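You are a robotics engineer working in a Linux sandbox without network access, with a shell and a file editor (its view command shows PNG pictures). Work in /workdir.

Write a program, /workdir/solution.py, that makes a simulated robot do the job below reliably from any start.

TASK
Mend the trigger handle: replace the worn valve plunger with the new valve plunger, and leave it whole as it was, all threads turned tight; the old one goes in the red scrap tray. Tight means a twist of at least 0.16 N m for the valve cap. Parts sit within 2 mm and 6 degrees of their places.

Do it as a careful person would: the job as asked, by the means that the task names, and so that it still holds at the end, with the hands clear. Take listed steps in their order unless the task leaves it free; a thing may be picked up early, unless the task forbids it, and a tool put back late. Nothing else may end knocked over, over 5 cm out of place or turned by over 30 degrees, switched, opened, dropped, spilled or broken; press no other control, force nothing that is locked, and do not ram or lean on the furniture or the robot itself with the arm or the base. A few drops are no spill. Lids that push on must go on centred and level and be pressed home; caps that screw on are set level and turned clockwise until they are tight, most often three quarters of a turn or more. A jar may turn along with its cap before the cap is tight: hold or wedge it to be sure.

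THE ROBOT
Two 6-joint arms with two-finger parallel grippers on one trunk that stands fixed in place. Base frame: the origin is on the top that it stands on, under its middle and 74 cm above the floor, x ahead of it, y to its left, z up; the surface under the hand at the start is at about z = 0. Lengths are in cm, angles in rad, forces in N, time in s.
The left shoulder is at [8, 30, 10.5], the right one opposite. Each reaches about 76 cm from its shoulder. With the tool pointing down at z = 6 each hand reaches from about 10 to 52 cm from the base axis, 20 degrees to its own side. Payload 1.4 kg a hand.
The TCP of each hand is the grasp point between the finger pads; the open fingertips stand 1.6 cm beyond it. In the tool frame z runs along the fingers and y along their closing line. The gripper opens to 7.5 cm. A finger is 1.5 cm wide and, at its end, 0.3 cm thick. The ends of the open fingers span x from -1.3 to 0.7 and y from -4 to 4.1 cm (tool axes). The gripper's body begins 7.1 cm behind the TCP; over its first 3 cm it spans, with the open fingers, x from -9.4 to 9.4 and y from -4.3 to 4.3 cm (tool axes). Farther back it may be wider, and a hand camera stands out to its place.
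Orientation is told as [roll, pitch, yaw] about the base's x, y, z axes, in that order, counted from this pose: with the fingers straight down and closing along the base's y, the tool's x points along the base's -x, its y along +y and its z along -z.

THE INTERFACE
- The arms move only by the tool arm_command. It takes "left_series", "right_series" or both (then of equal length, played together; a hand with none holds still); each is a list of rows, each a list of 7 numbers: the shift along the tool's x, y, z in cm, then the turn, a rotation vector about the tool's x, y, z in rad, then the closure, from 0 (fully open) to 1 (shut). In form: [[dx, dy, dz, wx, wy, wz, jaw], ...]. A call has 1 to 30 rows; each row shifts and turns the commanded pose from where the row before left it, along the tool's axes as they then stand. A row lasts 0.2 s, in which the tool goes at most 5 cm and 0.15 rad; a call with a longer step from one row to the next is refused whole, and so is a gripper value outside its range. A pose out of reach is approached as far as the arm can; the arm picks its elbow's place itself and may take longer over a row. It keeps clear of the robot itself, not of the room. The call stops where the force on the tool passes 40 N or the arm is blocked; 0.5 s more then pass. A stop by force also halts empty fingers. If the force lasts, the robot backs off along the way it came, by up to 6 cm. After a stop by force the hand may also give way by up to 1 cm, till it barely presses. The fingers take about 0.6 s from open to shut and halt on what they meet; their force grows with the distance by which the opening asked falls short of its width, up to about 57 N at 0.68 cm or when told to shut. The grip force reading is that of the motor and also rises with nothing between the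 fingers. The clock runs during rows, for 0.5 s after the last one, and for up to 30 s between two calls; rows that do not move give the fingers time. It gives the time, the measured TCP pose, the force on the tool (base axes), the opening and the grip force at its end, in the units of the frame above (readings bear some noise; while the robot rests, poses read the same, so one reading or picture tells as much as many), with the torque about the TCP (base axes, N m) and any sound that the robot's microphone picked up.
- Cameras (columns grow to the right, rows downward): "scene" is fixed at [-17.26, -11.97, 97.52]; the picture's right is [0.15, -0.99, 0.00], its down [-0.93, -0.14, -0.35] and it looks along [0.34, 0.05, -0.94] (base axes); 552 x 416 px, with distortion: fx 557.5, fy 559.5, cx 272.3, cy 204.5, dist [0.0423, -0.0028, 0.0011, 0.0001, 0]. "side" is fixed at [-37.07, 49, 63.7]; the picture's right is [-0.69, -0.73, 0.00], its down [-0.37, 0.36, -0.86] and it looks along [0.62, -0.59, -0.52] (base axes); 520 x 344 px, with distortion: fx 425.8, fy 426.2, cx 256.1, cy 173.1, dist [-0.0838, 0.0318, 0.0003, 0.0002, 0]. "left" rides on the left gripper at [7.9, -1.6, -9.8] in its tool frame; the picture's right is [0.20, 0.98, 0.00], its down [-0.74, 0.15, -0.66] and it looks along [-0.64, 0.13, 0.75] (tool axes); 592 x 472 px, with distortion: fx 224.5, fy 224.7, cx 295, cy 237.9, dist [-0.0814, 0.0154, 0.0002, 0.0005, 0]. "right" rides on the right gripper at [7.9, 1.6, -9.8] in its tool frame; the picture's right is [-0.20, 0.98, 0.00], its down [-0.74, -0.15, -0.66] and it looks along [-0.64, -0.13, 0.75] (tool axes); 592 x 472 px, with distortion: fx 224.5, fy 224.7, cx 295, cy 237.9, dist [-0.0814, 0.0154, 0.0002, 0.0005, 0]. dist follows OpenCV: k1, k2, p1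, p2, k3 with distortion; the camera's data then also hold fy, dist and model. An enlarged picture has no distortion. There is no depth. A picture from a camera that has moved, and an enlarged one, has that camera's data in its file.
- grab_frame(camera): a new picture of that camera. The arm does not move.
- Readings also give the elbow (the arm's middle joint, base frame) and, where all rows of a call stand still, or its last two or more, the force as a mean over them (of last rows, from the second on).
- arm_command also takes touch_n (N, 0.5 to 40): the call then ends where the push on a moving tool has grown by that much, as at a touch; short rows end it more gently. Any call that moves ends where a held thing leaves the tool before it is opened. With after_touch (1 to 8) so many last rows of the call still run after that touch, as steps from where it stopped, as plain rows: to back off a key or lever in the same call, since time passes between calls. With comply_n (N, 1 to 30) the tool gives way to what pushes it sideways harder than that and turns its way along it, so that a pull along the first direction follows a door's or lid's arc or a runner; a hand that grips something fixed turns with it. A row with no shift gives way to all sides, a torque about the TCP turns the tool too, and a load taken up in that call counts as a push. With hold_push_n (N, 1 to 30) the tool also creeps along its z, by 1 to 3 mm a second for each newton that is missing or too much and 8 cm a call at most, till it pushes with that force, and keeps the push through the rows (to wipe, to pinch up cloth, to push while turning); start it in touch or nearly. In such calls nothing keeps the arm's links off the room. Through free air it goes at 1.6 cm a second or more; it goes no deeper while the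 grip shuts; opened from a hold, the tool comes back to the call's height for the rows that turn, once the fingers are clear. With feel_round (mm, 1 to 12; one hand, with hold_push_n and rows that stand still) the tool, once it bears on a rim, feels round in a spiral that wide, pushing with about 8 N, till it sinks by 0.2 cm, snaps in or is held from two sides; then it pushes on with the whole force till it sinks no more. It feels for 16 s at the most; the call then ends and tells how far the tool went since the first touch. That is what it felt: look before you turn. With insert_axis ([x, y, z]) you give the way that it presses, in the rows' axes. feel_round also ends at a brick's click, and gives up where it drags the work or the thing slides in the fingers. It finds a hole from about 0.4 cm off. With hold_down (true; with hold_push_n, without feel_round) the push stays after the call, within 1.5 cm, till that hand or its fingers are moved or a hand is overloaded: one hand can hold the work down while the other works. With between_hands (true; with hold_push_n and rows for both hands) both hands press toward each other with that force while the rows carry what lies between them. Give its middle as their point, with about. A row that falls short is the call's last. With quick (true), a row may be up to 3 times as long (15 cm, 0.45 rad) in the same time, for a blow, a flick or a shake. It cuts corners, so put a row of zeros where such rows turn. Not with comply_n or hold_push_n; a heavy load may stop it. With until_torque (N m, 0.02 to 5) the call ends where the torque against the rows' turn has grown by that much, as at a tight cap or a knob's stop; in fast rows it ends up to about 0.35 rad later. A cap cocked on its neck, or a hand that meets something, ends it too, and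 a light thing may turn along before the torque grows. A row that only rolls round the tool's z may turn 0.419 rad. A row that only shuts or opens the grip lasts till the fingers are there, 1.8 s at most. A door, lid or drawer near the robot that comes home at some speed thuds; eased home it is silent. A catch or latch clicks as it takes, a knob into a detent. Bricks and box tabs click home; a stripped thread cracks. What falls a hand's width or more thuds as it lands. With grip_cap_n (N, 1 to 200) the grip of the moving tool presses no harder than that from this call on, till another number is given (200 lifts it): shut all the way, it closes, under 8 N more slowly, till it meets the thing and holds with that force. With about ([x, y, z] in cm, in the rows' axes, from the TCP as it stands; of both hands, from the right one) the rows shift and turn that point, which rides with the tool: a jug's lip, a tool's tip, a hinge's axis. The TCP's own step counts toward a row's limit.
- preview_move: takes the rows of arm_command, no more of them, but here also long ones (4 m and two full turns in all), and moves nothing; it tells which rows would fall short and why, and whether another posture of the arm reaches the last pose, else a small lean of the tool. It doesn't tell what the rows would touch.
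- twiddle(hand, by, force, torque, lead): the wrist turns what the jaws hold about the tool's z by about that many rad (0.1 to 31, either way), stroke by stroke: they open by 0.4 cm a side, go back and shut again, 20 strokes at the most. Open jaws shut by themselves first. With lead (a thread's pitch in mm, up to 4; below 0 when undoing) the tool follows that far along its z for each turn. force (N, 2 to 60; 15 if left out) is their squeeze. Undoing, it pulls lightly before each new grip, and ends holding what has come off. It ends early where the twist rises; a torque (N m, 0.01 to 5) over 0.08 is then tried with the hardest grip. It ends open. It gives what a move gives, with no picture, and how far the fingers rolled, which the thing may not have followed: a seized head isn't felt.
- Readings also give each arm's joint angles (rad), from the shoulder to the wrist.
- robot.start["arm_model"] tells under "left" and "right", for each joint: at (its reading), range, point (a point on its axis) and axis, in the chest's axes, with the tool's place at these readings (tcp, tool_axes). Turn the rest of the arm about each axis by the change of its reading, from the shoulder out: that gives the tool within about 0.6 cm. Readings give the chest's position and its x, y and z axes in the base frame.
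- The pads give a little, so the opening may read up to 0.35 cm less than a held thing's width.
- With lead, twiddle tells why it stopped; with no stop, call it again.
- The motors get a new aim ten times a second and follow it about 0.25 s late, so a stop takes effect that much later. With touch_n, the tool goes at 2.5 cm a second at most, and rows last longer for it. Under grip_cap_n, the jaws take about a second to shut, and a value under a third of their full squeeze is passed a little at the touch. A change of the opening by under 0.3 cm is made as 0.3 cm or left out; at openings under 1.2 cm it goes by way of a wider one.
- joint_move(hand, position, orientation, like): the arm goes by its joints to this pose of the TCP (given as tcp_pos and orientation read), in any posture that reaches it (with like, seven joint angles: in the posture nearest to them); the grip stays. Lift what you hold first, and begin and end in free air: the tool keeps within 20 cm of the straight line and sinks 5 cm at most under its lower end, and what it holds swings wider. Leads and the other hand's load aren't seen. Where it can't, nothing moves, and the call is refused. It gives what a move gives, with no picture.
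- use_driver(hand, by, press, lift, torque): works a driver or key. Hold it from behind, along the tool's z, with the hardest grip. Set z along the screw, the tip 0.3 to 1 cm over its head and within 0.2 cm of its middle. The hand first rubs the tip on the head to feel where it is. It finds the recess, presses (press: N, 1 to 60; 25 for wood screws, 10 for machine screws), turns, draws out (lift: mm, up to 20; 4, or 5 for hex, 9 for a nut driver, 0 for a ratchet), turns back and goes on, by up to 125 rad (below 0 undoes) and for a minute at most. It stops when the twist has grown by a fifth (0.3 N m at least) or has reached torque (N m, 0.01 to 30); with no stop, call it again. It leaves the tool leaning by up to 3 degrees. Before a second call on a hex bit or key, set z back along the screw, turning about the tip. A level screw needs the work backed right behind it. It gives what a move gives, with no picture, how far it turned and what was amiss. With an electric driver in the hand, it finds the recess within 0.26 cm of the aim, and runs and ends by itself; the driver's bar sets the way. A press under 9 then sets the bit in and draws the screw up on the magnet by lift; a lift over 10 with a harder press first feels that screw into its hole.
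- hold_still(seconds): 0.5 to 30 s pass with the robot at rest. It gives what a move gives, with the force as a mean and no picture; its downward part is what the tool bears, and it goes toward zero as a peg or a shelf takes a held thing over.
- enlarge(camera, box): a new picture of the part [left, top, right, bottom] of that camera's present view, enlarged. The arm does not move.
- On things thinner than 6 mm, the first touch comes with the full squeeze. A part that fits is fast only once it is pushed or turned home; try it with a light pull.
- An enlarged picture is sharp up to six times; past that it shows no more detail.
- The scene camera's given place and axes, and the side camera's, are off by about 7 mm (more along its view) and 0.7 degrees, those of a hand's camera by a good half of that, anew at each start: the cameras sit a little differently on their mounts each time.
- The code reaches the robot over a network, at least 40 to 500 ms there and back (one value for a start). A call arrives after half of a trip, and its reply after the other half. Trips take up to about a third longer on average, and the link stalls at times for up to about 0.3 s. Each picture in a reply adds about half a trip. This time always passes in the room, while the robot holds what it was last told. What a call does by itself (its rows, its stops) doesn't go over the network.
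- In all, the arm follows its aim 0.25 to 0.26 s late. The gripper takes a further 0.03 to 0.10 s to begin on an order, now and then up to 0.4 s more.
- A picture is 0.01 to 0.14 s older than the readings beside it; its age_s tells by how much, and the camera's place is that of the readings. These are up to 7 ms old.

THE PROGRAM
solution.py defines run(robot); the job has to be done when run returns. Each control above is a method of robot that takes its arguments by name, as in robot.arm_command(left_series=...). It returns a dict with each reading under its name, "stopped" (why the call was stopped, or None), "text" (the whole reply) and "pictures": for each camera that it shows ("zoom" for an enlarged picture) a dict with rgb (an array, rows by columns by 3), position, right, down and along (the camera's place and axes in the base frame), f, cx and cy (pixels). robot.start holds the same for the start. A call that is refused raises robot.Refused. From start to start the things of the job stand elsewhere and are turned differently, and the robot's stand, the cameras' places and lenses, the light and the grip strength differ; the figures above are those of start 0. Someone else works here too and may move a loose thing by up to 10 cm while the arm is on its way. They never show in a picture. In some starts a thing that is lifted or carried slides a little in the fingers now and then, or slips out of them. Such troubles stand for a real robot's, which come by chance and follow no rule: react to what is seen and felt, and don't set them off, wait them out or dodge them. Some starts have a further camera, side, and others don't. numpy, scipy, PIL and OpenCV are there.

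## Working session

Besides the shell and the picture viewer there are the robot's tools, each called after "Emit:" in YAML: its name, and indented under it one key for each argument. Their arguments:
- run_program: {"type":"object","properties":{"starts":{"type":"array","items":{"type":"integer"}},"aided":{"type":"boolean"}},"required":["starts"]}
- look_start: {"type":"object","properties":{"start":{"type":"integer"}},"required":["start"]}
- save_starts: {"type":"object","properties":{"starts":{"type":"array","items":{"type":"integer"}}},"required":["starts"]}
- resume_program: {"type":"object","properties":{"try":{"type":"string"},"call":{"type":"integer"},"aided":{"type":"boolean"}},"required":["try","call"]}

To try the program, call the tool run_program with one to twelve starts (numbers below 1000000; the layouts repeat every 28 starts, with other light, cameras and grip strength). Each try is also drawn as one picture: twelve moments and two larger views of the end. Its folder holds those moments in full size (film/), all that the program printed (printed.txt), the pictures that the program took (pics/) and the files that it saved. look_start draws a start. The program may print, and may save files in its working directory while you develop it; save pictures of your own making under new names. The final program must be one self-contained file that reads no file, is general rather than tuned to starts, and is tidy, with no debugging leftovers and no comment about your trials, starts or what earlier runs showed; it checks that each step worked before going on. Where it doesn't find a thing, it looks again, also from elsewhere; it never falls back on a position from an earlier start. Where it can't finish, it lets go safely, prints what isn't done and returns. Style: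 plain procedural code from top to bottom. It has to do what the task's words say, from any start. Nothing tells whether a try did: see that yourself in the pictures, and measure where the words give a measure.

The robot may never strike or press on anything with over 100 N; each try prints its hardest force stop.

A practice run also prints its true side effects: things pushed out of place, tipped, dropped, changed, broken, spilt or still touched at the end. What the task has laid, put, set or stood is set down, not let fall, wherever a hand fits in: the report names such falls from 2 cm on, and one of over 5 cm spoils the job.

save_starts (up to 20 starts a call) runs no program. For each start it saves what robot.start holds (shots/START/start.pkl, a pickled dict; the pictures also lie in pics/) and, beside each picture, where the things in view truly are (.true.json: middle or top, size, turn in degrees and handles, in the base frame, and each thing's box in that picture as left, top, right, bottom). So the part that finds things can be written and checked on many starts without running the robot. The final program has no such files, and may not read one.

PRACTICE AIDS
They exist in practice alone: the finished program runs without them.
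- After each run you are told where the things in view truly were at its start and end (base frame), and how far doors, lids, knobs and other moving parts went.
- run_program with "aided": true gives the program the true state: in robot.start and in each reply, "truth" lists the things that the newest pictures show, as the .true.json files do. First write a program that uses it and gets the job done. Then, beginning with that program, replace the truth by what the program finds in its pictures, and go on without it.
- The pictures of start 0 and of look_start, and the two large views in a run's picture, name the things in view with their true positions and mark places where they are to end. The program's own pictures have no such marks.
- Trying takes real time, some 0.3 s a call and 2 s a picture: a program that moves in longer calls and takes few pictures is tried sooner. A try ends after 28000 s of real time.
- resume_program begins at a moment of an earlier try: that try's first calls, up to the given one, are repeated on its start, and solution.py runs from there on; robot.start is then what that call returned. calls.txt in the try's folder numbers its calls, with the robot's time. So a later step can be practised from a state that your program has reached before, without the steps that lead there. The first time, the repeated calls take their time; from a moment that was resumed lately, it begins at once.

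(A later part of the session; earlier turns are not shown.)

```bash
cd /workdir && cat src/b_survey.py src/c_motion.py
```

```text
# ---------------------------------------------------------------- finding the big things

def probes(*groups):
    """Rows of x, y, z, colour, weight: where a thing shows a colour, or (weight below 0) does not."""
    return np.vstack([np.c_[points, np.tile([colour, weight / len(points)], (len(points), 1))]
                      for points, colour, weight in groups])


def on_leaflet(places):
    """Points on the leaflet's leaning face, from (across, share of its height)."""
    places = np.asarray(places, float)
    return np.c_[places[:, 0], 15.1 * places[:, 1] - 9.65, 26.5 * places[:, 1]]


HANDLE_PROBES = probes(
    ([[0, 0, 8.2]], YELLOW, 2), (lattice([-0.7, 0.7], [-0.7, 0.7], [8.2]), YELLOW, 2),
    (lattice([-3, 3], [-3, 3], [8.2]), YELLOW, -1), (lattice(np.arange(-10.5, -2.9, 1.5), [0], [5]), ORANGE, 4),
    (lattice([-16, -9, -5, 2, 9, 11], [-2.2, 2.2], [0.8]), WHITE, 2), (lattice([-13.5, 6.1], [-1, 1], [5.6]), DARK, 1),
    (lattice([-15, -8, 0, 9], [-5, 5], [0]), GREEN, 1), (lattice([-15, -8, 0, 9], [-6, 6], [0]), WHITE, -3))
TRAY_PROBES = probes(
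    ([[0, 0, 1.5]], RED, 1), (lattice([-6, -3, 0, 3, 6], [-4, 0, 4], [2]), RED, 6),
    (lattice([-8.5, 8.5], [-3, 0, 3], [2]), RED, -2), (lattice([-5, 0, 5], [-6.5, 6.5], [2]), RED, -2))
LEAFLET_FACE = on_leaflet(lattice(np.linspace(-20, 20, 9), [0.04, 0.4, 0.8, 0.96]))
LEAFLET_PRINT = on_leaflet([[-19, 0.11], [-17, 0.1], [-4, 0.59], [-2, 0.56], [8.5, 0.57], [10.5, 0.54], [-2, 0.28]])
LEAFLET_PROBES = probes(
    (on_leaflet([[0, 0.4]]), GREEN, -0.1), (LEAFLET_FACE, WHITE, 5), (LEAFLET_FACE, GREEN, -8),
    (LEAFLET_PRINT, ORANGE, 4), (LEAFLET_PRINT, WHITE, -5),
    (lattice(np.linspace(-20, 20, 9), [-10.7, -13], [0]), GREEN, 3),
    (lattice(np.linspace(-20, 20, 9), [-10.7], [0]), WHITE, -2),
    (on_leaflet(lattice([-22, 22], [0.05, 0.2, 0.35, 0.5])), GREEN, 2))


def agreement(views, marks, places):
    """How well the views bear out a thing at each place (x, y, yaw): about 1 for each view that shows it whole."""
    cos, sin = np.cos(places[:, 2:]), np.sin(places[:, 2:])
    points = np.stack([places[:, :1] + cos * marks[:, 0] - sin * marks[:, 1],
                       places[:, 1:2] + sin * marks[:, 0] + cos * marks[:, 1], 0 * cos + marks[:, 2]], -1)
    total = np.zeros(len(places))
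    for view in views:
        local = carry(inverse(view.pose), points)
        row, column, seen = pixel_index(view, to_pixels(view, local))
        seen &= local[..., 2] < view.robot[row, column]
        total += (colour_maps(view)[row, column, marks[:, 3].astype(int)] * seen) @ marks[:, 4]
    return total / np.abs(marks[marks[:, 4] > 0, 4]).sum()


def locate(views, marks, pitch, middle=(30, 0), reach=80):
    """The place (x, y, yaw) that fits the views best, and its score. The first mark must lie over the origin."""
    spots = lattice(np.arange(-reach, reach, pitch), np.arange(-reach, reach, pitch), [0]) + [*middle, 0]
    if marks[0, 4] > 0:
        spots = spots[agreement(views, marks[:1], spots) > 0.3]
    else:
        spots = spots[spots[:, 0] > 0]
    if not len(spots):
        return None, 0
    places = np.vstack([spots + [0, 0, yaw] for yaw in np.arange(0, 2 * np.pi, np.pi / 12)])
    scores = np.concatenate([agreement(views, marks, part) for part in np.array_split(places, len(places) // 3000 + 1)])
    best, best_score = None, 0
    for place in places[np.argsort(-scores)[:25]]:
        for scale in (0.6, 0.4, 0.2):
            near = place + lattice(*[np.arange(-2, 3)] * 3) * scale * [pitch, pitch, 0.2]
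            scores = agreement(views, marks, near)
            place = near[scores >= scores.max() - 0.01].mean(0)
        if scores.max() > best_score:
            best, best_score = place, scores.max()
    return best, best_score


# ---------------------------------------------------------------- keeping clear

def box(pose, low, high):
    low, high = np.array(low, float), np.array(high, float)
    return inverse(pose @ frame((low + high) / 2)), (high - low) / 2


def obstacles(job):
    """For each thing: how far to keep off it, and boxes that cover it."""
    found = {"post": (3, [box(np.eye(4), [-5, -5, 0], [5, 5, 9]), box(np.eye(4), [-3, -3, 0], [3, 3, 90])])}
    for name, pose in job.places.items():
        if name == "handle":
            found[name] = 1.5, [box(pose, [-17.6, -3, 0], [12, 3, 1]), box(pose, [-17, -1.6, 0], [13, 1.6, 6.1]),
                                box(pose, [-14.4, -2.5, 0], [-12.7, 2.5, 6.1]),
                                box(pose, [5.3, -2.5, 0], [7, 2.5, 6.1])]
            found["valve"] = 1.5, [box(pose, [-1.4, -1.4, 0], [1.4, 1.4, job.valve_top])]
        elif name == "leaflet":
            face = pose @ frame([0, -9.65, 0], turn([-0.518, 0, 0]))
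            found[name] = 4, [box(face, [-21, 0, 0], [21, 0.6, 30.5]), box(pose, [-21, -9.65, 0], [21, 9.65, 0.6]),
                              box(pose, [-10, -1, 0], [10, 9, 15])]
        elif name == "tray":
            found[name] = 1.5, [box(pose, [x - a, y - b, 0], [x + a, y + b, 3]) for x, y, a, b in
                                ((-6.8, 0, 0.2, 5), (6.8, 0, 0.2, 5), (0, -4.8, 7, 0.2), (0, 4.8, 7, 0.2))]
        else:
            radius, height = SIZES[name]
            found[name] = 2.5, [box(pose, [-radius, -radius, 0], [radius, radius, height])]
    return found


def box_distance(boxes, points):
    gaps = np.array([np.abs(carry(into, points)) - half for into, half in boxes])
    return (np.linalg.norm(np.maximum(gaps, 0), axis=-1) + np.minimum(gaps.max(-1), 0)).min(0)


def crowding(job, postures, floor=0.0, ignore=(), gap=None):
    """For each posture: a cost that grows as the arm nears things, and its least distance from them."""
    arm, other = job.arm, job.other
    load = []
    if arm.held:
        radius, height = SIZES[arm.held]
        axis = carry(arm.hold, lattice([0], [0], [radius, height / 2, height - radius]))
        load = [np.c_[axis, [radius] * 3]]
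    centres, radii = arm_spheres(arm, postures, arm.gap if gap is None else gap, load)
    rooms = [(margin, box_distance(boxes, centres) - radii)
             for name, (margin, boxes) in obstacles(job).items() if name not in ignore]
    rooms.append((0.5, centres[:, 8:, 2] - radii[8:] - floor))
    stand = [box(flat(*arm.base, 0), [-3.5, -3.5, 0], [3.5, 3.5, 12])]
    rooms.append((1.5, box_distance(stand, centres[:, 17:]) - radii[17:]))
    upper = np.linalg.norm(centres[:, 17:, None] - centres[:, None, :8], axis=-1) - radii[:8]
    rooms.append((1.5, upper.min(-1) - radii[17:]))
    far, far_radii = arm_spheres(other, other.angles, other.gap)
    far, far_radii = far[0, far_radii > 1.5], far_radii[far_radii > 1.5]
    rooms.append((4, (np.linalg.norm(centres[:, ::3, None] - far, axis=-1) - far_radii).min(-1) - radii[::3]))
    cost = sum((np.maximum(1 - room / margin, 0) ** 2).sum(1) for margin, room in rooms)
    return cost, np.min([room.min(1) for _, room in rooms], 0)


def bearing(arm, point):
    return np.arctan2(point[1] - arm.base[1], point[0] - arm.base[0])


def aimed(arm, point, roll=0.0, lean=0.0):
    """The tool at a point, rolled from the arm's own bearing, its fingers leaning outward from straight down."""
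    return frame(point, turn([0, 0, bearing(arm, point)]) @ turn([0, -lean, 0]) @ turn([0, 0, roll]) @ DOWN)


def reach(arm, pose, seed=None):
    """The true posture that has the tool at the pose, or None where the joints cannot take it."""
    if seed is None:
        seed = [bearing(arm, pose[:3, 3]), 0.3, 1.4, 1.0, 1.57, 0]
    posture, solved = solve(arm, pose, seed)
    posture[5] = wrap(posture[5])
    room = np.minimum(posture - arm.offsets - arm.limits[:, 0], arm.limits[:, 1] - posture + arm.offsets)
    return posture if solved and (room > [0.05, 0.05, 0.1, 0.03, 0.05, 0.1]).all() else None


def leaned(arm, pose):
    """The posture for a pose in free air, leaning the tool outward as far as the wrist needs it."""
    for lean in np.arange(0, 0.9, 0.08):
        tilt = turn(turn([0, 0, bearing(arm, pose[:3, 3])]) @ [0, -lean, 0])
        posture = reach(arm, frame(pose[:3, 3], tilt @ pose[:3, :3]))
        if posture is not None:
            return posture
    return None


def through(postures, pace=0.06):
    """Evenly spaced postures along the straight legs between the given ones."""
    legs = [np.linspace(a, b, 2 + int(np.abs((b - a) * [1, 1, 1, 0.5, 0.5, 0.5]).max() / pace))[1:]
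            for a, b in zip(postures, postures[1:])]
    return np.vstack(legs)


def plan(job, goal, floor):
    """The least crowded way from the present posture to the goal: straight, or by way of a drawn-in arm."""
    arm = job.arm
    start = arm.angles + arm.offsets
    ends_cost, ends_room = crowding(job, [start, goal], floor)

    def rate(way):
        steps = through(way)
        cost, room = crowding(job, steps, floor)
        return 0.03 * len(steps) + np.maximum(cost - ends_cost.max(), 0).sum(), room.min()

    ways = [[start, goal]]
    rates = [rate(ways[0])]
    if rates[0][0] > 0.03 * len(through(ways[0])) + 0.05:
        for radius, height, lean in ((15, 15, 0.1), (20, 20, 0.3), (28, 15, 0.1), (26, 25, 0.5), (36, 20, 0.4)):
            drawn = reach(arm, aimed(arm, [arm.base[0] + radius, arm.base[1], height], 0, lean))
            if drawn is None:
                continue
            for roll in (start[5], goal[5], -1.4, 0, 1.4):
                first, last = (np.r_[end[0], drawn[1:5], roll] for end in (start, goal))
                for vias in ([first], [last], [(first + last) / 2], [first, last]):
                    ways.append([start, *vias, goal])
                    rates.append(rate(ways[-1]))
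    best = int(np.argmin([cost for cost, _ in rates]))
    if rates[best][1] < min(ends_room.min(), 0) - 1:
        raise Unfinished("the arm found no free way")
    return through(ways[best], 0.1)


# ---------------------------------------------------------------- moving

PLAY = np.array([-0.0026, 0, 0, 0, 0, 0])       # how far a link stays behind its motor, by its last way of turning


def tool_now(arm):
    return tool_pose(arm, arm.angles + arm.offsets + PLAY * arm.heading)


def slack_of(arm):
    """How far each joint's command lies beyond its reading."""
    return solve(arm, arm.command, arm.angles)[0] - arm.angles


def note(job, reply):
    arm, before = job.arm, job.arm.angles
    take_readings(arm, reply)
    arm.heading = np.where(np.abs(arm.angles - before) > 0.002, np.sign(arm.angles - before), arm.heading)
    if reply["stopped"] or "commanded pose is now" in reply["text"]:
        arm.command = arm.tcp
        return False
    return True


def send(job, commands, rest=1, **options):
    """Command these joint readings in turn; False where the call was stopped."""
    arm, rows = job.arm, []
    for posture in commands:
        goal = tool_pose(arm, np.clip(posture, arm.limits[:, 0] + 0.005, arm.limits[:, 1] - 0.005))
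        step = step_of(inverse(arm.command) @ goal)
        for left in range(1 + int(max(np.linalg.norm(step[:3]) / 4, np.linalg.norm(step[3:]) / 0.145)), 0, -1):
            step = step_of(inverse(arm.command) @ goal) / left
            row = np.r_[np.round(step[:3], 2), np.round(step[3:], 3)]
            arm.command = arm.command @ nudge(row)
            rows.append([*row.tolist(), arm.jaw])
    rows += [[0, 0, 0, 0, 0, 0, arm.jaw]] * rest
    for first in range(0, len(rows), 30):
        if not note(job, job.robot.arm_command(**{arm.hand + "_series": rows[first:first + 30]}, **options)):
            return False
    return True


def learn_slack(arm, last_way):
    """A joint that has just run freely rests at one edge of its slack."""
    slack = slack_of(arm)
    for joint in np.flatnonzero(last_way):
        edge = int(last_way[joint] > 0)
        miss = np.clip(slack[joint] - arm.band[edge, joint], -0.02, 0.02)
        arm.band[edge, joint] += 0.7 * miss
        arm.band[1 - edge, joint] -= 0.35 * miss
    middle, half = arm.band.mean(0), np.clip((arm.band[1] - arm.band[0]) / 2, 0.003, 0.035)
    arm.band = np.array([middle - half, middle + half])


def follow(job, postures, free=True, **options):
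    """Run through true postures, each command leading its joint by the slack that it has to take up."""
    arm = job.arm
    angles, slack, commands = arm.angles, np.clip(slack_of(arm), *arm.band), []
    for posture in postures:
        change = posture - arm.offsets - angles
        slack = np.clip(slack + 8 * change, *arm.band)
        angles = angles + change
        commands.append(angles + slack)
    done = send(job, commands, **options)
    if done and free:
        learn_slack(arm, np.sign(change) * (np.abs(change) > 0.006))
    return done


def settle(job, pose, within=0.06, tries=6):
    """Bring the tool to the pose by small corrections of single joints; tells how far off it stays."""
    arm = job.arm
    goal = solve(arm, pose, arm.angles + arm.offsets)[0] - arm.offsets
    for _ in range(tries):
        off = step_of(inverse(pose) @ tool_now(arm))
        if np.linalg.norm(off[:3] * [1, 1, 0.5]) < within and np.linalg.norm(off[3:]) < 0.12 * within:
            break
        before, slack = arm.angles, slack_of(arm)
        error = goal - PLAY * arm.heading - arm.angles
        moving = np.abs(error) > within * np.array([0.018, 0.022, 0.022, 0.03, 0.03, 0.1])
        ahead = np.where(error > 0, np.maximum(arm.band[1], slack), np.minimum(arm.band[0], slack))
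        resting = (slack + arm.band.mean(0)) / 2
        if not send(job, [arm.angles + np.where(moving, error + np.clip(ahead, -0.06, 0.06), resting)]):
            break
        learn_slack(arm, np.sign(error) * moving * (np.sign(error) * (arm.angles - before) > 0.001))
    return np.linalg.norm(tool_now(arm)[:3, 3] - pose[:3, 3])


def straight(job, pose, pace=0.6, free=True, **options):
    """Take the tool along a straight line to the pose."""
    arm = job.arm
    start, postures = tool_now(arm), [arm.angles + arm.offsets]
    step = step_of(inverse(start) @ pose)
    count = 1 + int(max(np.linalg.norm(step[:3]) / pace, np.linalg.norm(step[3:]) / 0.12))
    for i in range(1, count + 1):
        postures.append(solve(arm, start @ nudge(step * i / count), postures[-1])[0])
    return follow(job, postures[1:], free, **options)


def rise(job, height):
    """Take the tool straight up to a height, or as near to it as the wrist allows."""
    arm = job.arm
    now = tool_now(arm)
    for lift in np.arange(height - now[2, 3], 0.2, -0.4):
        if reach(arm, raised(now, lift), arm.angles + arm.offsets) is not None:
            return straight(job, raised(now, lift), 0.8)
    return True


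def travel(job, goal, floor=4.5):
    """Go to a posture through free air; a stop on the way is followed by a new plan."""
    for _ in range(3):
        if follow(job, plan(job, goal, floor)) or np.abs(job.arm.angles + job.arm.offsets - goal).max() < 0.04:
            return
    raise Unfinished("the arm was stopped on its way")


def set_jaw(job, gap, force=None):
    """Open the fingers to a gap, or with a force shut them on what lies between."""
    arm = job.arm
    arm.jaw = round(float(np.clip(1 - gap / 7.5, 0, 1)), 3)
    send(job, [], 2, **({"grip_cap_n": force} if force else {}))


def relax(job):
    """Take the push off the joints without moving them."""
    send(job, [job.arm.angles + job.arm.band.mean(0)])
```

```bash
cd /workdir && cat src/d_edges.py src/e_calib.py src/f_find.py
```

```text
# ---------------------------------------------------------------- fitting a thing's edges to a picture

SIZES = {"cap": (1.5, 3.2), "spring": (0.7, 2.6), "new plunger": (0.75, 4.5), "worn plunger": (0.75, 4.5)}

# Mixes of red, green and blue that are higher inside an edge than outside it.
PALE, DIM, BRIGHT, RUSTY, GOLDEN, BLUISH, UNGREEN = range(7)
MIXES = np.array([[1, -0.6, 1], [-0.6, -0.6, -0.6], [0.6, 0.6, 0.6], [1.2, -1, -0.4], [0.8, 0.3, -1.1],
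                  [-0.5, -0.7, 1.2], [1.4, -1.9, 0.5]], np.float32)


def line_edge(start, end, outward, count, mix):
    """Edge points as rows of place, direction, outward side and colour mix."""
    start, end = np.array(start, float), np.array(end, float)
    places = start + (np.arange(count)[:, None] + 0.5) / count * (end - start)
    return np.c_[places, np.tile([*(end - start) / np.linalg.norm(end - start), *outward, mix], (count, 1))]


def arc_edge(centre, radius, count, mix, middle=0.0, half=np.pi, outward=None):
    angle = middle + half * (2 * (np.arange(count) + 0.5) / count - 1)
    spokes = np.c_[np.cos(angle), np.sin(angle), 0 * angle]
    sides = spokes if outward is None else np.tile(outward, (count, 1))
    return np.c_[np.array(centre) + radius * spokes, np.cross(UP, spokes), sides, np.full(count, mix)]


HG = dict(px0=-17.57, px1=11.99, pw=2.97, pz=0.77, ca=-13.53, cb=6.13, cl=0.82, cw=2.44, cz=5.8, cz0=5.4, sy=1.68, sz=6.08, sr=0.374, orad=1.357, oz=4.65, kr=1.43, kz=9.15)


def handle_edges(eye, capped=True):
    """The edges of the clamped handle that an eye at this place in its frame can see."""
    edges, g = [], HG
    for side, end in ((-1, g['px0']), (1, g['px1'])):
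        edges.append(line_edge([-16.6, g['pw'] * side, g['pz']], [11, g['pw'] * side, g['pz']], [0, side, 0], 60, PALE))
        edges.append(line_edge([end, -2, g['pz']], [end, 2, g['pz']], [side, 0, 0], 14, PALE))
        for x in (g['ca'], g['cb']):
            z = g['cz0'] if side * (eye[0] - x) > 0.8 else g['cz']
            edges.append(line_edge([x + g['cl'] * side, -2.2, z], [x + g['cl'] * side, 2.2, z], [side, 0, 0], 18, DIM))
            z = g['cz0'] if side * eye[1] > 2.4 else g['cz']
            edges.append(line_edge([x - 0.6, g['cw'] * side, z], [x + 0.6, g['cw'] * side, z], [0, side, 0], 7, DIM))
            if abs(eye[0] - x) < eye[2]:
                edges.append(arc_edge([x, g['sy'] * side, g['sz']], g['sr'], 14, BRIGHT))
        angle = np.arctan2(eye[2] - g['oz'], eye[1]) + side * np.arccos(g['orad'] / np.hypot(eye[1], eye[2] - g['oz']))
        outward = np.array([0, np.cos(angle), np.sin(angle)])
        edges.append(line_edge([-11, 0, g['oz']] + g['orad'] * outward, [-2.2, 0, g['oz']] + g['orad'] * outward, outward, 24, RUSTY))
    if capped:
        edges.append(arc_edge([0, 0, g['kz']], g['kr'], 30, GOLDEN, np.arctan2(-eye[1], -eye[0]), np.pi / 2))
    edges = np.vstack(edges)
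    rays = eye - edges[:, :3]
    rays /= np.linalg.norm(rays, axis=1)[:, None]
    x, y, z = np.moveaxis(edges[:, None, :3] + rays[:, None] * np.arange(0.3, 16, 0.3)[:, None], 2, 0)
    level, mix, off_axis = edges[:, 2:3], edges[:, 9:], np.hypot(y, z - 4.5)
    hidden = (x > -12) & (x < -1.5) & (off_axis < 1.6) & (mix != RUSTY)
    hidden |= (level < 1) & (x > -16.7) & (x < 12.6) & (off_axis < np.where((x > -14) & (x < 4.8), 1.15, 0.8))
    hidden |= (level < 1) & (x > -10) & (x < 0) & (np.abs(y) < 1) & (z > 1) & (z < 4)
    hidden |= (np.abs(x) < 1.9) & (np.abs(y) < 1.9) & (z > 1) & (z < 6.1)
    hidden |= (np.hypot(x, y) < 1.7) & (z > 5) & (z < 9.4) & (mix != GOLDEN)
    clamp = (np.minimum(np.abs(x + 13.53), np.abs(x - 6.13)) < 0.95) & (np.abs(y) < 2.55) & (z < 6.1)
    hidden |= clamp & (mix != DIM) & (mix != BRIGHT) | clamp & (level < 1)
    return edges[~hidden.any(1)]


def edge_pixels(view, pose, edges):
    """Pixels of edge points of a thing at a pose, their outward normals, and whether they can be seen."""
    into = inverse(view.pose) @ pose
    local = carry(into, edges[:, :3])
    pixels = to_pixels(view, local)
    along, outward = (to_pixels(view, carry(into, edges[:, :3] + 0.02 * edges[:, i:i + 3])) - pixels for i in (3, 6))
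    normals = along[:, ::-1] * [-1, 1] / (np.linalg.norm(along, axis=1)[:, None] + 1e-9)
    row, column, seen = pixel_index(view, pixels)
    if view.robot is not None:
        seen &= local[:, 2] < view.robot[row, column]
    return pixels, normals * np.sign((normals * outward).sum(1))[:, None], seen


def sample_mix(image, pixels, edges):
    """Each edge point's colour mix at its pixels (point, sample, xy)."""
    pixels = pixels.astype(np.float32)
    colours = cv2.remap(image, pixels[..., 0], pixels[..., 1], cv2.INTER_LINEAR, borderMode=cv2.BORDER_REPLICATE)
    return (colours * MIXES[edges[:, 9].astype(int), None]).sum(2)


def smoothed(view, blur):
    """The picture blurred, and brought to a common brightness by the bench's green."""
    green = colour_maps(view)[..., GREEN] > 0.5
    gain = np.clip(120 / np.median(view.rgb[..., 1][green]), 0.7, 1.6) if green.mean() > 0.05 else 1
    return cv2.GaussianBlur(view.rgb.astype(np.float32) * np.float32(gain), (0, 0), blur)


def find_edges(image, pixels, normals, edges, width, grain):
    """How far along its normal each edge point's strongest nearby edge lies, and whether it has one."""
    offsets = np.arange(-width - 1.5, width + 1.6, 0.5) * grain
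    across = pixels[:, None] + normals[:, None] * offsets[:, None]
    aside = grain * normals[:, None, ::-1] * [-1, 1]
    profile = sum(sample_mix(image, across + i * aside, edges) for i in (-1, 0, 1)) / 3
    drop, offsets = profile[:, :-4] - profile[:, 4:], offsets[2:-2]
    peaks = (drop[:, 1:-1] >= drop[:, :-2]) & (drop[:, 1:-1] >= drop[:, 2:]) & (drop[:, 1:-1] > 12)
    peak = 1 + (peaks * drop[:, 1:-1] * np.exp(-0.5 * (offsets[1:-1] / grain / width) ** 2)).argmax(1)
    before, top, after = (drop[np.arange(len(peak)), peak + i] for i in (-1, 0, 1))
    fraction = 0.25 * grain * (after - before) / np.maximum(2 * top - before - after, 1e-3)
    return offsets[peak] + np.clip(fraction, -grain, grain), peaks.any(1)


def fit_edges(view, image, model, pose, prior, spread, widths, grain=1.0):
    """Move a thing from a pose till its edges lie on the picture's, held toward a prior pose by the six spreads.

    The result has the pose, its covariance, and how many of the visible edge points fit.
    """
    for width in widths:
        edges = model(carry(inverse(pose), view.pose[:3, 3]))
        pixels, normals, seen = edge_pixels(view, pose, edges)
        misses, found = find_edges(image, pixels, normals, edges, width, grain)
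        targets, found = pixels + normals * misses[:, None], found & seen
        kinds, bleed = np.eye(len(MIXES))[edges[found, 9].astype(int)], np.zeros(len(MIXES))

        def residuals(trial):
            off = ((project(view, carry(trial, edges[found, :3])) - targets[found]) * normals[found]).sum(1)
            return np.r_[off / grain / 0.5 + kinds @ bleed, step_of(inverse(prior) @ trial) / spread]

        # Blur lets one colour bleed into the other, which shifts all edges of a mix alike.
        for _ in range(5):
            now = residuals(pose)
            slopes = np.array([residuals(pose @ nudge(step)) - now for step in 1e-3 * np.eye(6)]).T / 1e-3
            slopes = np.c_[slopes, np.vstack([kinds, np.zeros((6, len(MIXES)))])]
            trust = np.r_[1 / (1 + (now[:-6] / max(0.7, width / 2.5)) ** 2), np.ones(6)]
            weight = slopes.T @ (slopes * trust[:, None]) + np.diag(np.r_[np.zeros(6), np.full(len(MIXES), 4)])
            step = -np.linalg.solve(weight, slopes.T @ (trust * now) + np.r_[np.zeros(6), 4 * bleed])
            pose, bleed = pose @ nudge(step), bleed + step[6:]
    fitting = int((np.abs(residuals(pose)[:-6]) < 1.3).sum())
    return SimpleNamespace(pose=pose, doubt=np.linalg.inv(weight)[:6, :6], fitting=fitting,
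                           share=fitting / max(seen.sum(), 10))


def scatter_edges(view, model, guess, spread, blurs):
    """Poses near a guess whose edges lie on the picture's, found by scattering ever more finely; the best first."""
    edges = model(carry(inverse(guess), view.pose[:3, 3]))
    _, normals, seen = edge_pixels(view, guess, edges)
    keep = np.flatnonzero(seen)[::1 + seen.sum() // 160]
    if len(keep) < 10:
        return [guess]
    edges, normals, middle = edges[keep], normals[keep, None], edges[keep, :3].mean(0)
    random, steps, into = np.random.default_rng(0), np.zeros((40, 6)), inverse(view.pose) @ guess
    for level, blur in enumerate(blurs):
        steps = np.vstack([steps, np.repeat(steps, 50, 0) + random.normal(size=(2000, 6)) * spread * 0.5 ** level])
        turns = Rotation.from_rotvec(steps[:, 3:]).as_matrix()
        points = ((edges[:, :3] - middle) @ turns.transpose(0, 2, 1)).transpose(1, 0, 2) + middle + steps[:, :3]
        pixels, image = to_pixels(view, carry(into, points)), smoothed(view, 0.7 * blur)
        drops = sample_mix(image, pixels - blur * normals, edges) - sample_mix(image, pixels + blur * normals, edges)
        scores = np.tanh(drops / 60).sum(0) - 0.5 * np.square(steps / (1.5 * spread)).sum(1)
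        steps = steps[np.argsort(-scores)[:40]]
    return [guess @ frame(middle) @ nudge(step) @ frame(-middle) for step in steps[[0, 3, 10, 25, 39]]]


def fit_handle(view, guess, capped=True, rough=False):
    """The handle's pose in a hand's view, or None."""
    def model(eye):
        return handle_edges(eye, capped)

    image, spread = smoothed(view, 0.6), np.array([3, 3, 3, 0.15, 0.15, 0.3])
    fits = [] if rough else [fit_edges(view, image, model, guess, guess, spread, (4, 3, 2, 1.5))]
    if rough or fits[0].share < 0.75:
        scatter = np.array([0.8, 0.8, 1, 0.05, 0.05, 0.05]) * (1 if rough else 0.4)
        for trial in scatter_edges(view, model, guess, scatter, (7, 5, 3.5, 2.5, 2) if rough else (4, 3, 2)):
            fits.append(fit_edges(view, image, model, trial, guess, spread, (4, 3, 2, 1.5)))
    best = max(fits, key=lambda fit: fit.fitting)
    return best if best.share > 0.62 and best.fitting > 80 else None


# ---------------------------------------------------------------- learning where the hand truly is

def solve_calibration(arm, sightings, expected):
    """Joint offsets, camera mount and the handle's place that explain the sightings of the handle best."""
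    spread = np.r_[[0.03, 0.035, 0.035, 0.04, 0.04, 0.07], [0.25] * 3, [0.005] * 3, 1.5, 1.5, 0.07]
    angles = np.array([sighting.angles for sighting in sightings])

    def unpack(x):
        return x[:6], arm.camera @ nudge(x[6:12]) @ inverse(arm.camera), flat(*expected + x[12:])

    def misses(x):
        offsets, mount, handle = unpack(x)
        cameras = tool_pose(arm, angles + offsets) @ mount @ arm.camera
        return np.array([sighting.whiten @ step_of(inverse(camera @ sighting.handle) @ handle)
                         for camera, sighting in zip(cameras, sightings)])

    x = least_squares(lambda x: np.r_[misses(x).ravel(), x / spread], np.zeros(15), loss="soft_l1", f_scale=1.5,
                      x_scale=spread, max_nfev=40).x
    return *unpack(x), np.linalg.norm(misses(x), axis=1)


def make_sighting(arm, view, fit):
    """What a fit of the handle tells the calibration, weighted by its own doubt and the arm's unevenness."""
    lever = np.eye(6)
    lever[:3, 3:] = np.cross(np.eye(3), 9 * UP)
    doubt = 4 * fit.doubt + lever @ np.diag(np.square([0.05] * 3 + [0.003] * 3)) @ lever.T
    return SimpleNamespace(angles=arm.angles + PLAY * arm.heading, handle=inverse(view.pose) @ fit.pose,
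                           whiten=np.linalg.inv(np.linalg.cholesky(doubt)), view=view)


def look(job, camera=None, box=None):
    """A new view; that of the working hand has its camera where the calibration puts it."""
    arm = job.arm
    camera = camera or arm.hand
    if box is None:
        view = make_view(job.robot.grab_frame(camera=camera)["pictures"][camera])
    else:
        view = make_view(job.robot.enlarge(camera=camera, box=box)["pictures"]["zoom"])
    if camera == arm.hand:
        view.pose = tool_now(arm) @ arm.mount @ inverse(arm.tcp) @ view.pose
    view.robot = robot_depth(view, [arm, job.other])
    return view


def hand_view(job, tool=None):
    """The working hand's camera as it stands, or with the tool at a pose; its picture is not a new one."""
    arm = job.arm
    view = make_view(job.robot.start["pictures"][arm.hand])
    view.pose = (tool_now(arm) if tool is None else tool) @ arm.mount @ arm.camera
    return view


def look_closely(job, point, width):
    """An enlarged view from the working hand that is so many cm wide at the point; None if that is out of sight."""
    view = hand_view(job)
    size, middle = np.array(view.rgb.shape[1::-1]), project(view, point)
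    if not pixel_index(view, middle)[2]:
        return None
    depth = carry(inverse(view.pose), point)[2]
    half = size / 2 * np.clip(width * view.lens[0, 0] / depth / size[0], 0.17, 0.9)
    middle = np.clip(middle, half, size - half)
    return look(job, box=np.rint(np.r_[middle - half, middle + half]).astype(int).tolist())


def viewpoint(job, roll, lean, height, back):
    """A free posture from which the hand's camera has the valve in sight, or None."""
    arm, valve = job.arm, job.places["handle"][:3, 3]
    outward = turn([0, 0, bearing(arm, valve)])[:, 0]
    for shift in (0, 2.5, -2.5, 5, -5):
        point = valve + height * UP + shift * outward - back * turn([0, 0, roll]) @ outward
        posture = leaned(arm, aimed(arm, point, roll, lean))
        if posture is not None and crowding(job, posture, 4.5)[0][0] < 0.5:
            return posture
    return None


def calibrate(job):
    """Look at the handle from all round, to learn how the true arm and camera differ from their readings."""
    arm, sightings = job.arm, []
    expected = step_of(job.places["handle"])[[0, 1, 5]]
    for view_from in ((0, 0.15, 16, 0), (0.8, 0.4, 20, 0), (1.3, 0.1, 14, 7), (1.5, 0, 13, 0), (0.6, 0, 12.5, 0),
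                      (-0.8, 0.4, 20, 0), (-1.3, 0.1, 14, 7), (-1.5, 0, 13, 0), (-0.6, 0, 12.5, 0)):
        roll, lean, height, back = view_from
        posture = viewpoint(job, roll, lean, height if sightings else max(height, 16), back)
        if posture is None:
            continue
        travel(job, posture)
        view = look(job)
        guess = job.places["handle"]
        if len(sightings) < 2:
            place, score = locate([view], HANDLE_PROBES, 0.6, guess[:2, 3], 8)
            guess = flat(*place) if score > 0.4 else guess
        fit = fit_handle(view, guess, rough=len(sightings) < 4)
        if fit:
            close = look_closely(job, carry(fit.pose, 7.6 * UP), 7)
            sightings.append(make_sighting(arm, view, fit))
            arm.offsets, arm.mount, job.places["handle"], misses = solve_calibration(arm, sightings, expected)
    if len(sightings) < 4:
        raise Unfinished("the hand's camera did not make out the handle")
    return sightings


def survey(job):
    """Find the handle, the leaflet and the tray, and take the arm that is nearer to the valve."""
    views = {name: make_view(picture) for name, picture in job.robot.start["pictures"].items()}
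    for view in views.values():
        view.robot = robot_depth(view, [job.arm, job.other])
    fixed = [views[name] for name in job.cameras]
    for name, marks, pitch, among, least in (("leaflet", LEAFLET_PROBES, 3, list(views.values()), 0.45),
                                             ("handle", HANDLE_PROBES, 1, fixed, 0.45),
                                             ("tray", TRAY_PROBES, 2, fixed, 0.5)):
        place, score = locate(among, marks, pitch)
        if score > least:
            job.places[name] = flat(*place)
    if "handle" not in job.places:
        raise Unfinished("the trigger handle was not found")
    if job.places["handle"][1, 3] > 0:
        job.arm, job.other = job.other, job.arm
    job.views = fixed


def make_job(robot):
    start = robot.start
    return SimpleNamespace(robot=robot, arm=make_arm(start, "right"), other=make_arm(start, "left"), places={},
                           valve_top=9.3, cameras=[name for name in ("scene", "side") if name in start["pictures"]])
```

```bash
cd /workdir && cat dev/harness.py dev/ld.py dev/x1.py dev/build.sh dev/lay.py
```

```text
# ================= development harness =================
import pickle,time,traceback
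np.set_printoptions(precision=2,suppress=True,linewidth=220)
LOG=[];DEV=SimpleNamespace(truth={},clock=0,job=None,tag='',calls=0)
class Spy:
    def __init__(s,robot): s._r=robot;s.start=robot.start;s.Refused=robot.Refused;s.see(robot.start)
    def see(s,r):
        DEV.clock=r.get('clock',DEV.clock);DEV.reply=r
        if 'truth' in r and r.get('pictures'):
            DEV.now={t['name']:t for t in r['truth'] if 'centre' in t};DEV.truth.update(DEV.now)
        if r is not s.start:
            ex=[l for l in r['text'].split('\n') if l and not l.startswith(('left','right','chest','clock','truth'))]
            if ex and not r.get('pictures'): print('   !!',DEV.clock,ex)
    def __getattr__(s,k):
        def f(**a):
            r=getattr(s._r,k)(**a);DEV.calls+=1;s.see(r);return r
        return f
def P(*a): print(f'[{DEV.clock:.0f}s c{DEV.calls}]',*a)
_look=look
def look(job,camera=None,box=None):
    v=_look(job,camera,box);a=job.arm
    LOG.append(dict(tag=DEV.tag,cam=camera or a.hand,box=box,jpg=cv2.imencode('.png',v.rgb)[1],pose=v.pose.copy(),lens=v.lens,dist=v.dist,angles=a.angles.copy(),heading=a.heading.copy(),slack=slack_of(a),tcp=a.tcp.copy(),offsets=a.offsets.copy(),mount=a.mount.copy(),gap=a.gap,held=a.held,hold=a.hold,truth=getattr(DEV,'now',{}),clock=DEV.clock,call=DEV.calls,places=dict(job.places)))
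    return v
def state(job,tag=''):
    a=job.arm;t=tool_now(a)
    P(tag,'tcp',t[:3,3],'tilt',np.degrees(t[:2,2]).round(1),'slack',(slack_of(a)*1e3).round().astype(int),'F',a.force,'T',a.torque,'gap',a.gap)
def save(): pickle.dump(LOG,open('log.pkl','wb'))
import glob,pickle,sys,time,os
sys.path.insert(0,'/workdir/dev');from lay import truth as TR
for _f in sorted(glob.glob('/workdir/src/*.py')): exec(compile(open(_f).read(),_f,'exec'))
np.set_printoptions(precision=2,suppress=True,linewidth=200)
def start_of(s): return pickle.load(open(f'/workdir/shots/{s}/start.pkl','rb'))
def sheet(ims,cols,out='/workdir/dev/m.png'):
    w=max(i.shape[1] for i in ims);h=max(i.shape[0] for i in ims);T=[np.pad(i,((0,h-i.shape[0]),(0,w-i.shape[1]),(0,0))) for i in ims]
    while len(T)%cols: T.append(0*T[0])
    cv2.imwrite(out,np.vstack([np.hstack(T[i:i+cols]) for i in range(0,len(T),cols)]))
def drawfit(view,model,pose,S=1):
    im=cv2.resize(view.rgb[:,:,::-1],None,fx=S,fy=S,interpolation=cv2.INTER_CUBIC).copy()
    e=model(carry(inverse(pose),view.pose[:3,3]));u,n,seen=edge_pixels(view,pose,e)
    for p,s in zip(u,seen):
        if abs(p).max()<2000: cv2.circle(im,tuple(np.round((p+.5)*S-.5).astype(int).tolist()),1,(255,0,255) if s else (0,255,255),-1)
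    return im
def run(robot):
    job=make_job(Spy(robot))
    try:
        survey(job);arm=job.arm
        P({k:step_of(v)[[0,1,5]] for k,v in job.places.items()})
        DEV.tag='cal';S=calibrate(job)
        o=solve_calibration(arm,S,step_of(job.places['handle'])[[0,1,5]])
        P('n',len(S),'off',np.degrees(arm.offsets),'mount',step_of(inverse(arm.camera)@arm.mount@arm.camera)*[1,1,1,57,57,57],'H',step_of(job.places['handle'])[[0,1,5]],o[3])
        T=DEV.truth;c=T['valve cap'];W=job.places['handle']@inverse(flat(*c['centre'][:2],np.radians(c['yaw'])))
        for k,n in(('leaflet','leaflet'),('tray','red scrap tray')): job.places[k]=W@flat(*T[n]['centre'][:2],np.radians(T[n]['yaw']))
        p=carry(W,[*T['new valve plunger']['centre'][:2],0]);job.places['new plunger']=frame(p);DEV.tag='stand'
        set_jaw(job,4)
        for roll,z in((-1.4,9),(-.7,12),(0,7.5),(.7,10),(1.4,8)):
            q=leaned(arm,aimed(arm,p+z*UP,roll))
            if q is None or crowding(job,q)[1][0]<1: P('skip',roll);continue
            travel(job,q);state(job,'arrive');e=settle(job,tool_pose(arm,q));P('settled',round(e,2),'band',(arm.band*1e3).round().tolist())
            look(job);look_closely(job,p+2.2*UP,7)
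    except Exception: traceback.print_exc(file=__import__('sys').stdout)
    save()
#!/bin/bash
cd /workdir
if [ -z "$1" ]; then cat src/*.py > solution.py; else cat src/*.py dev/harness.py "$@" > solution.py; fi
python -c "compile(open('solution.py').read(),'s','exec')"
import json,glob,numpy as np,pickle
def truth(s):
    T={}
    for f in glob.glob(f'/workdir/shots/{s}/pics/*.true.json'):
        d=json.load(open(f))
        for t in (d if isinstance(d,list) else d.get('things',d)):
            if 'centre' in t: T[t['name']]=t
    return T
if __name__=='__main__':
    print(open(glob.glob('/workdir/shots/0/pics/*scene.true.json')[0]).read()[:1500])
    for s in range(28):
        T=truth(s);st=pickle.load(open(f'/workdir/shots/{s}/start.pkl','rb'))
        print(s,' | '.join(f"{k.split()[-1][:5]} {T[k]['centre'][0]:.1f},{T[k]['centre'][1]:.1f} y{T[k].get('yaw')}" if k in T else '-' for k in ('valve cap','new valve plunger','red scrap tray','leaflet','spares board')),np.round(st['left_tcp_pos']),np.round(st['right_tcp_pos']))
```

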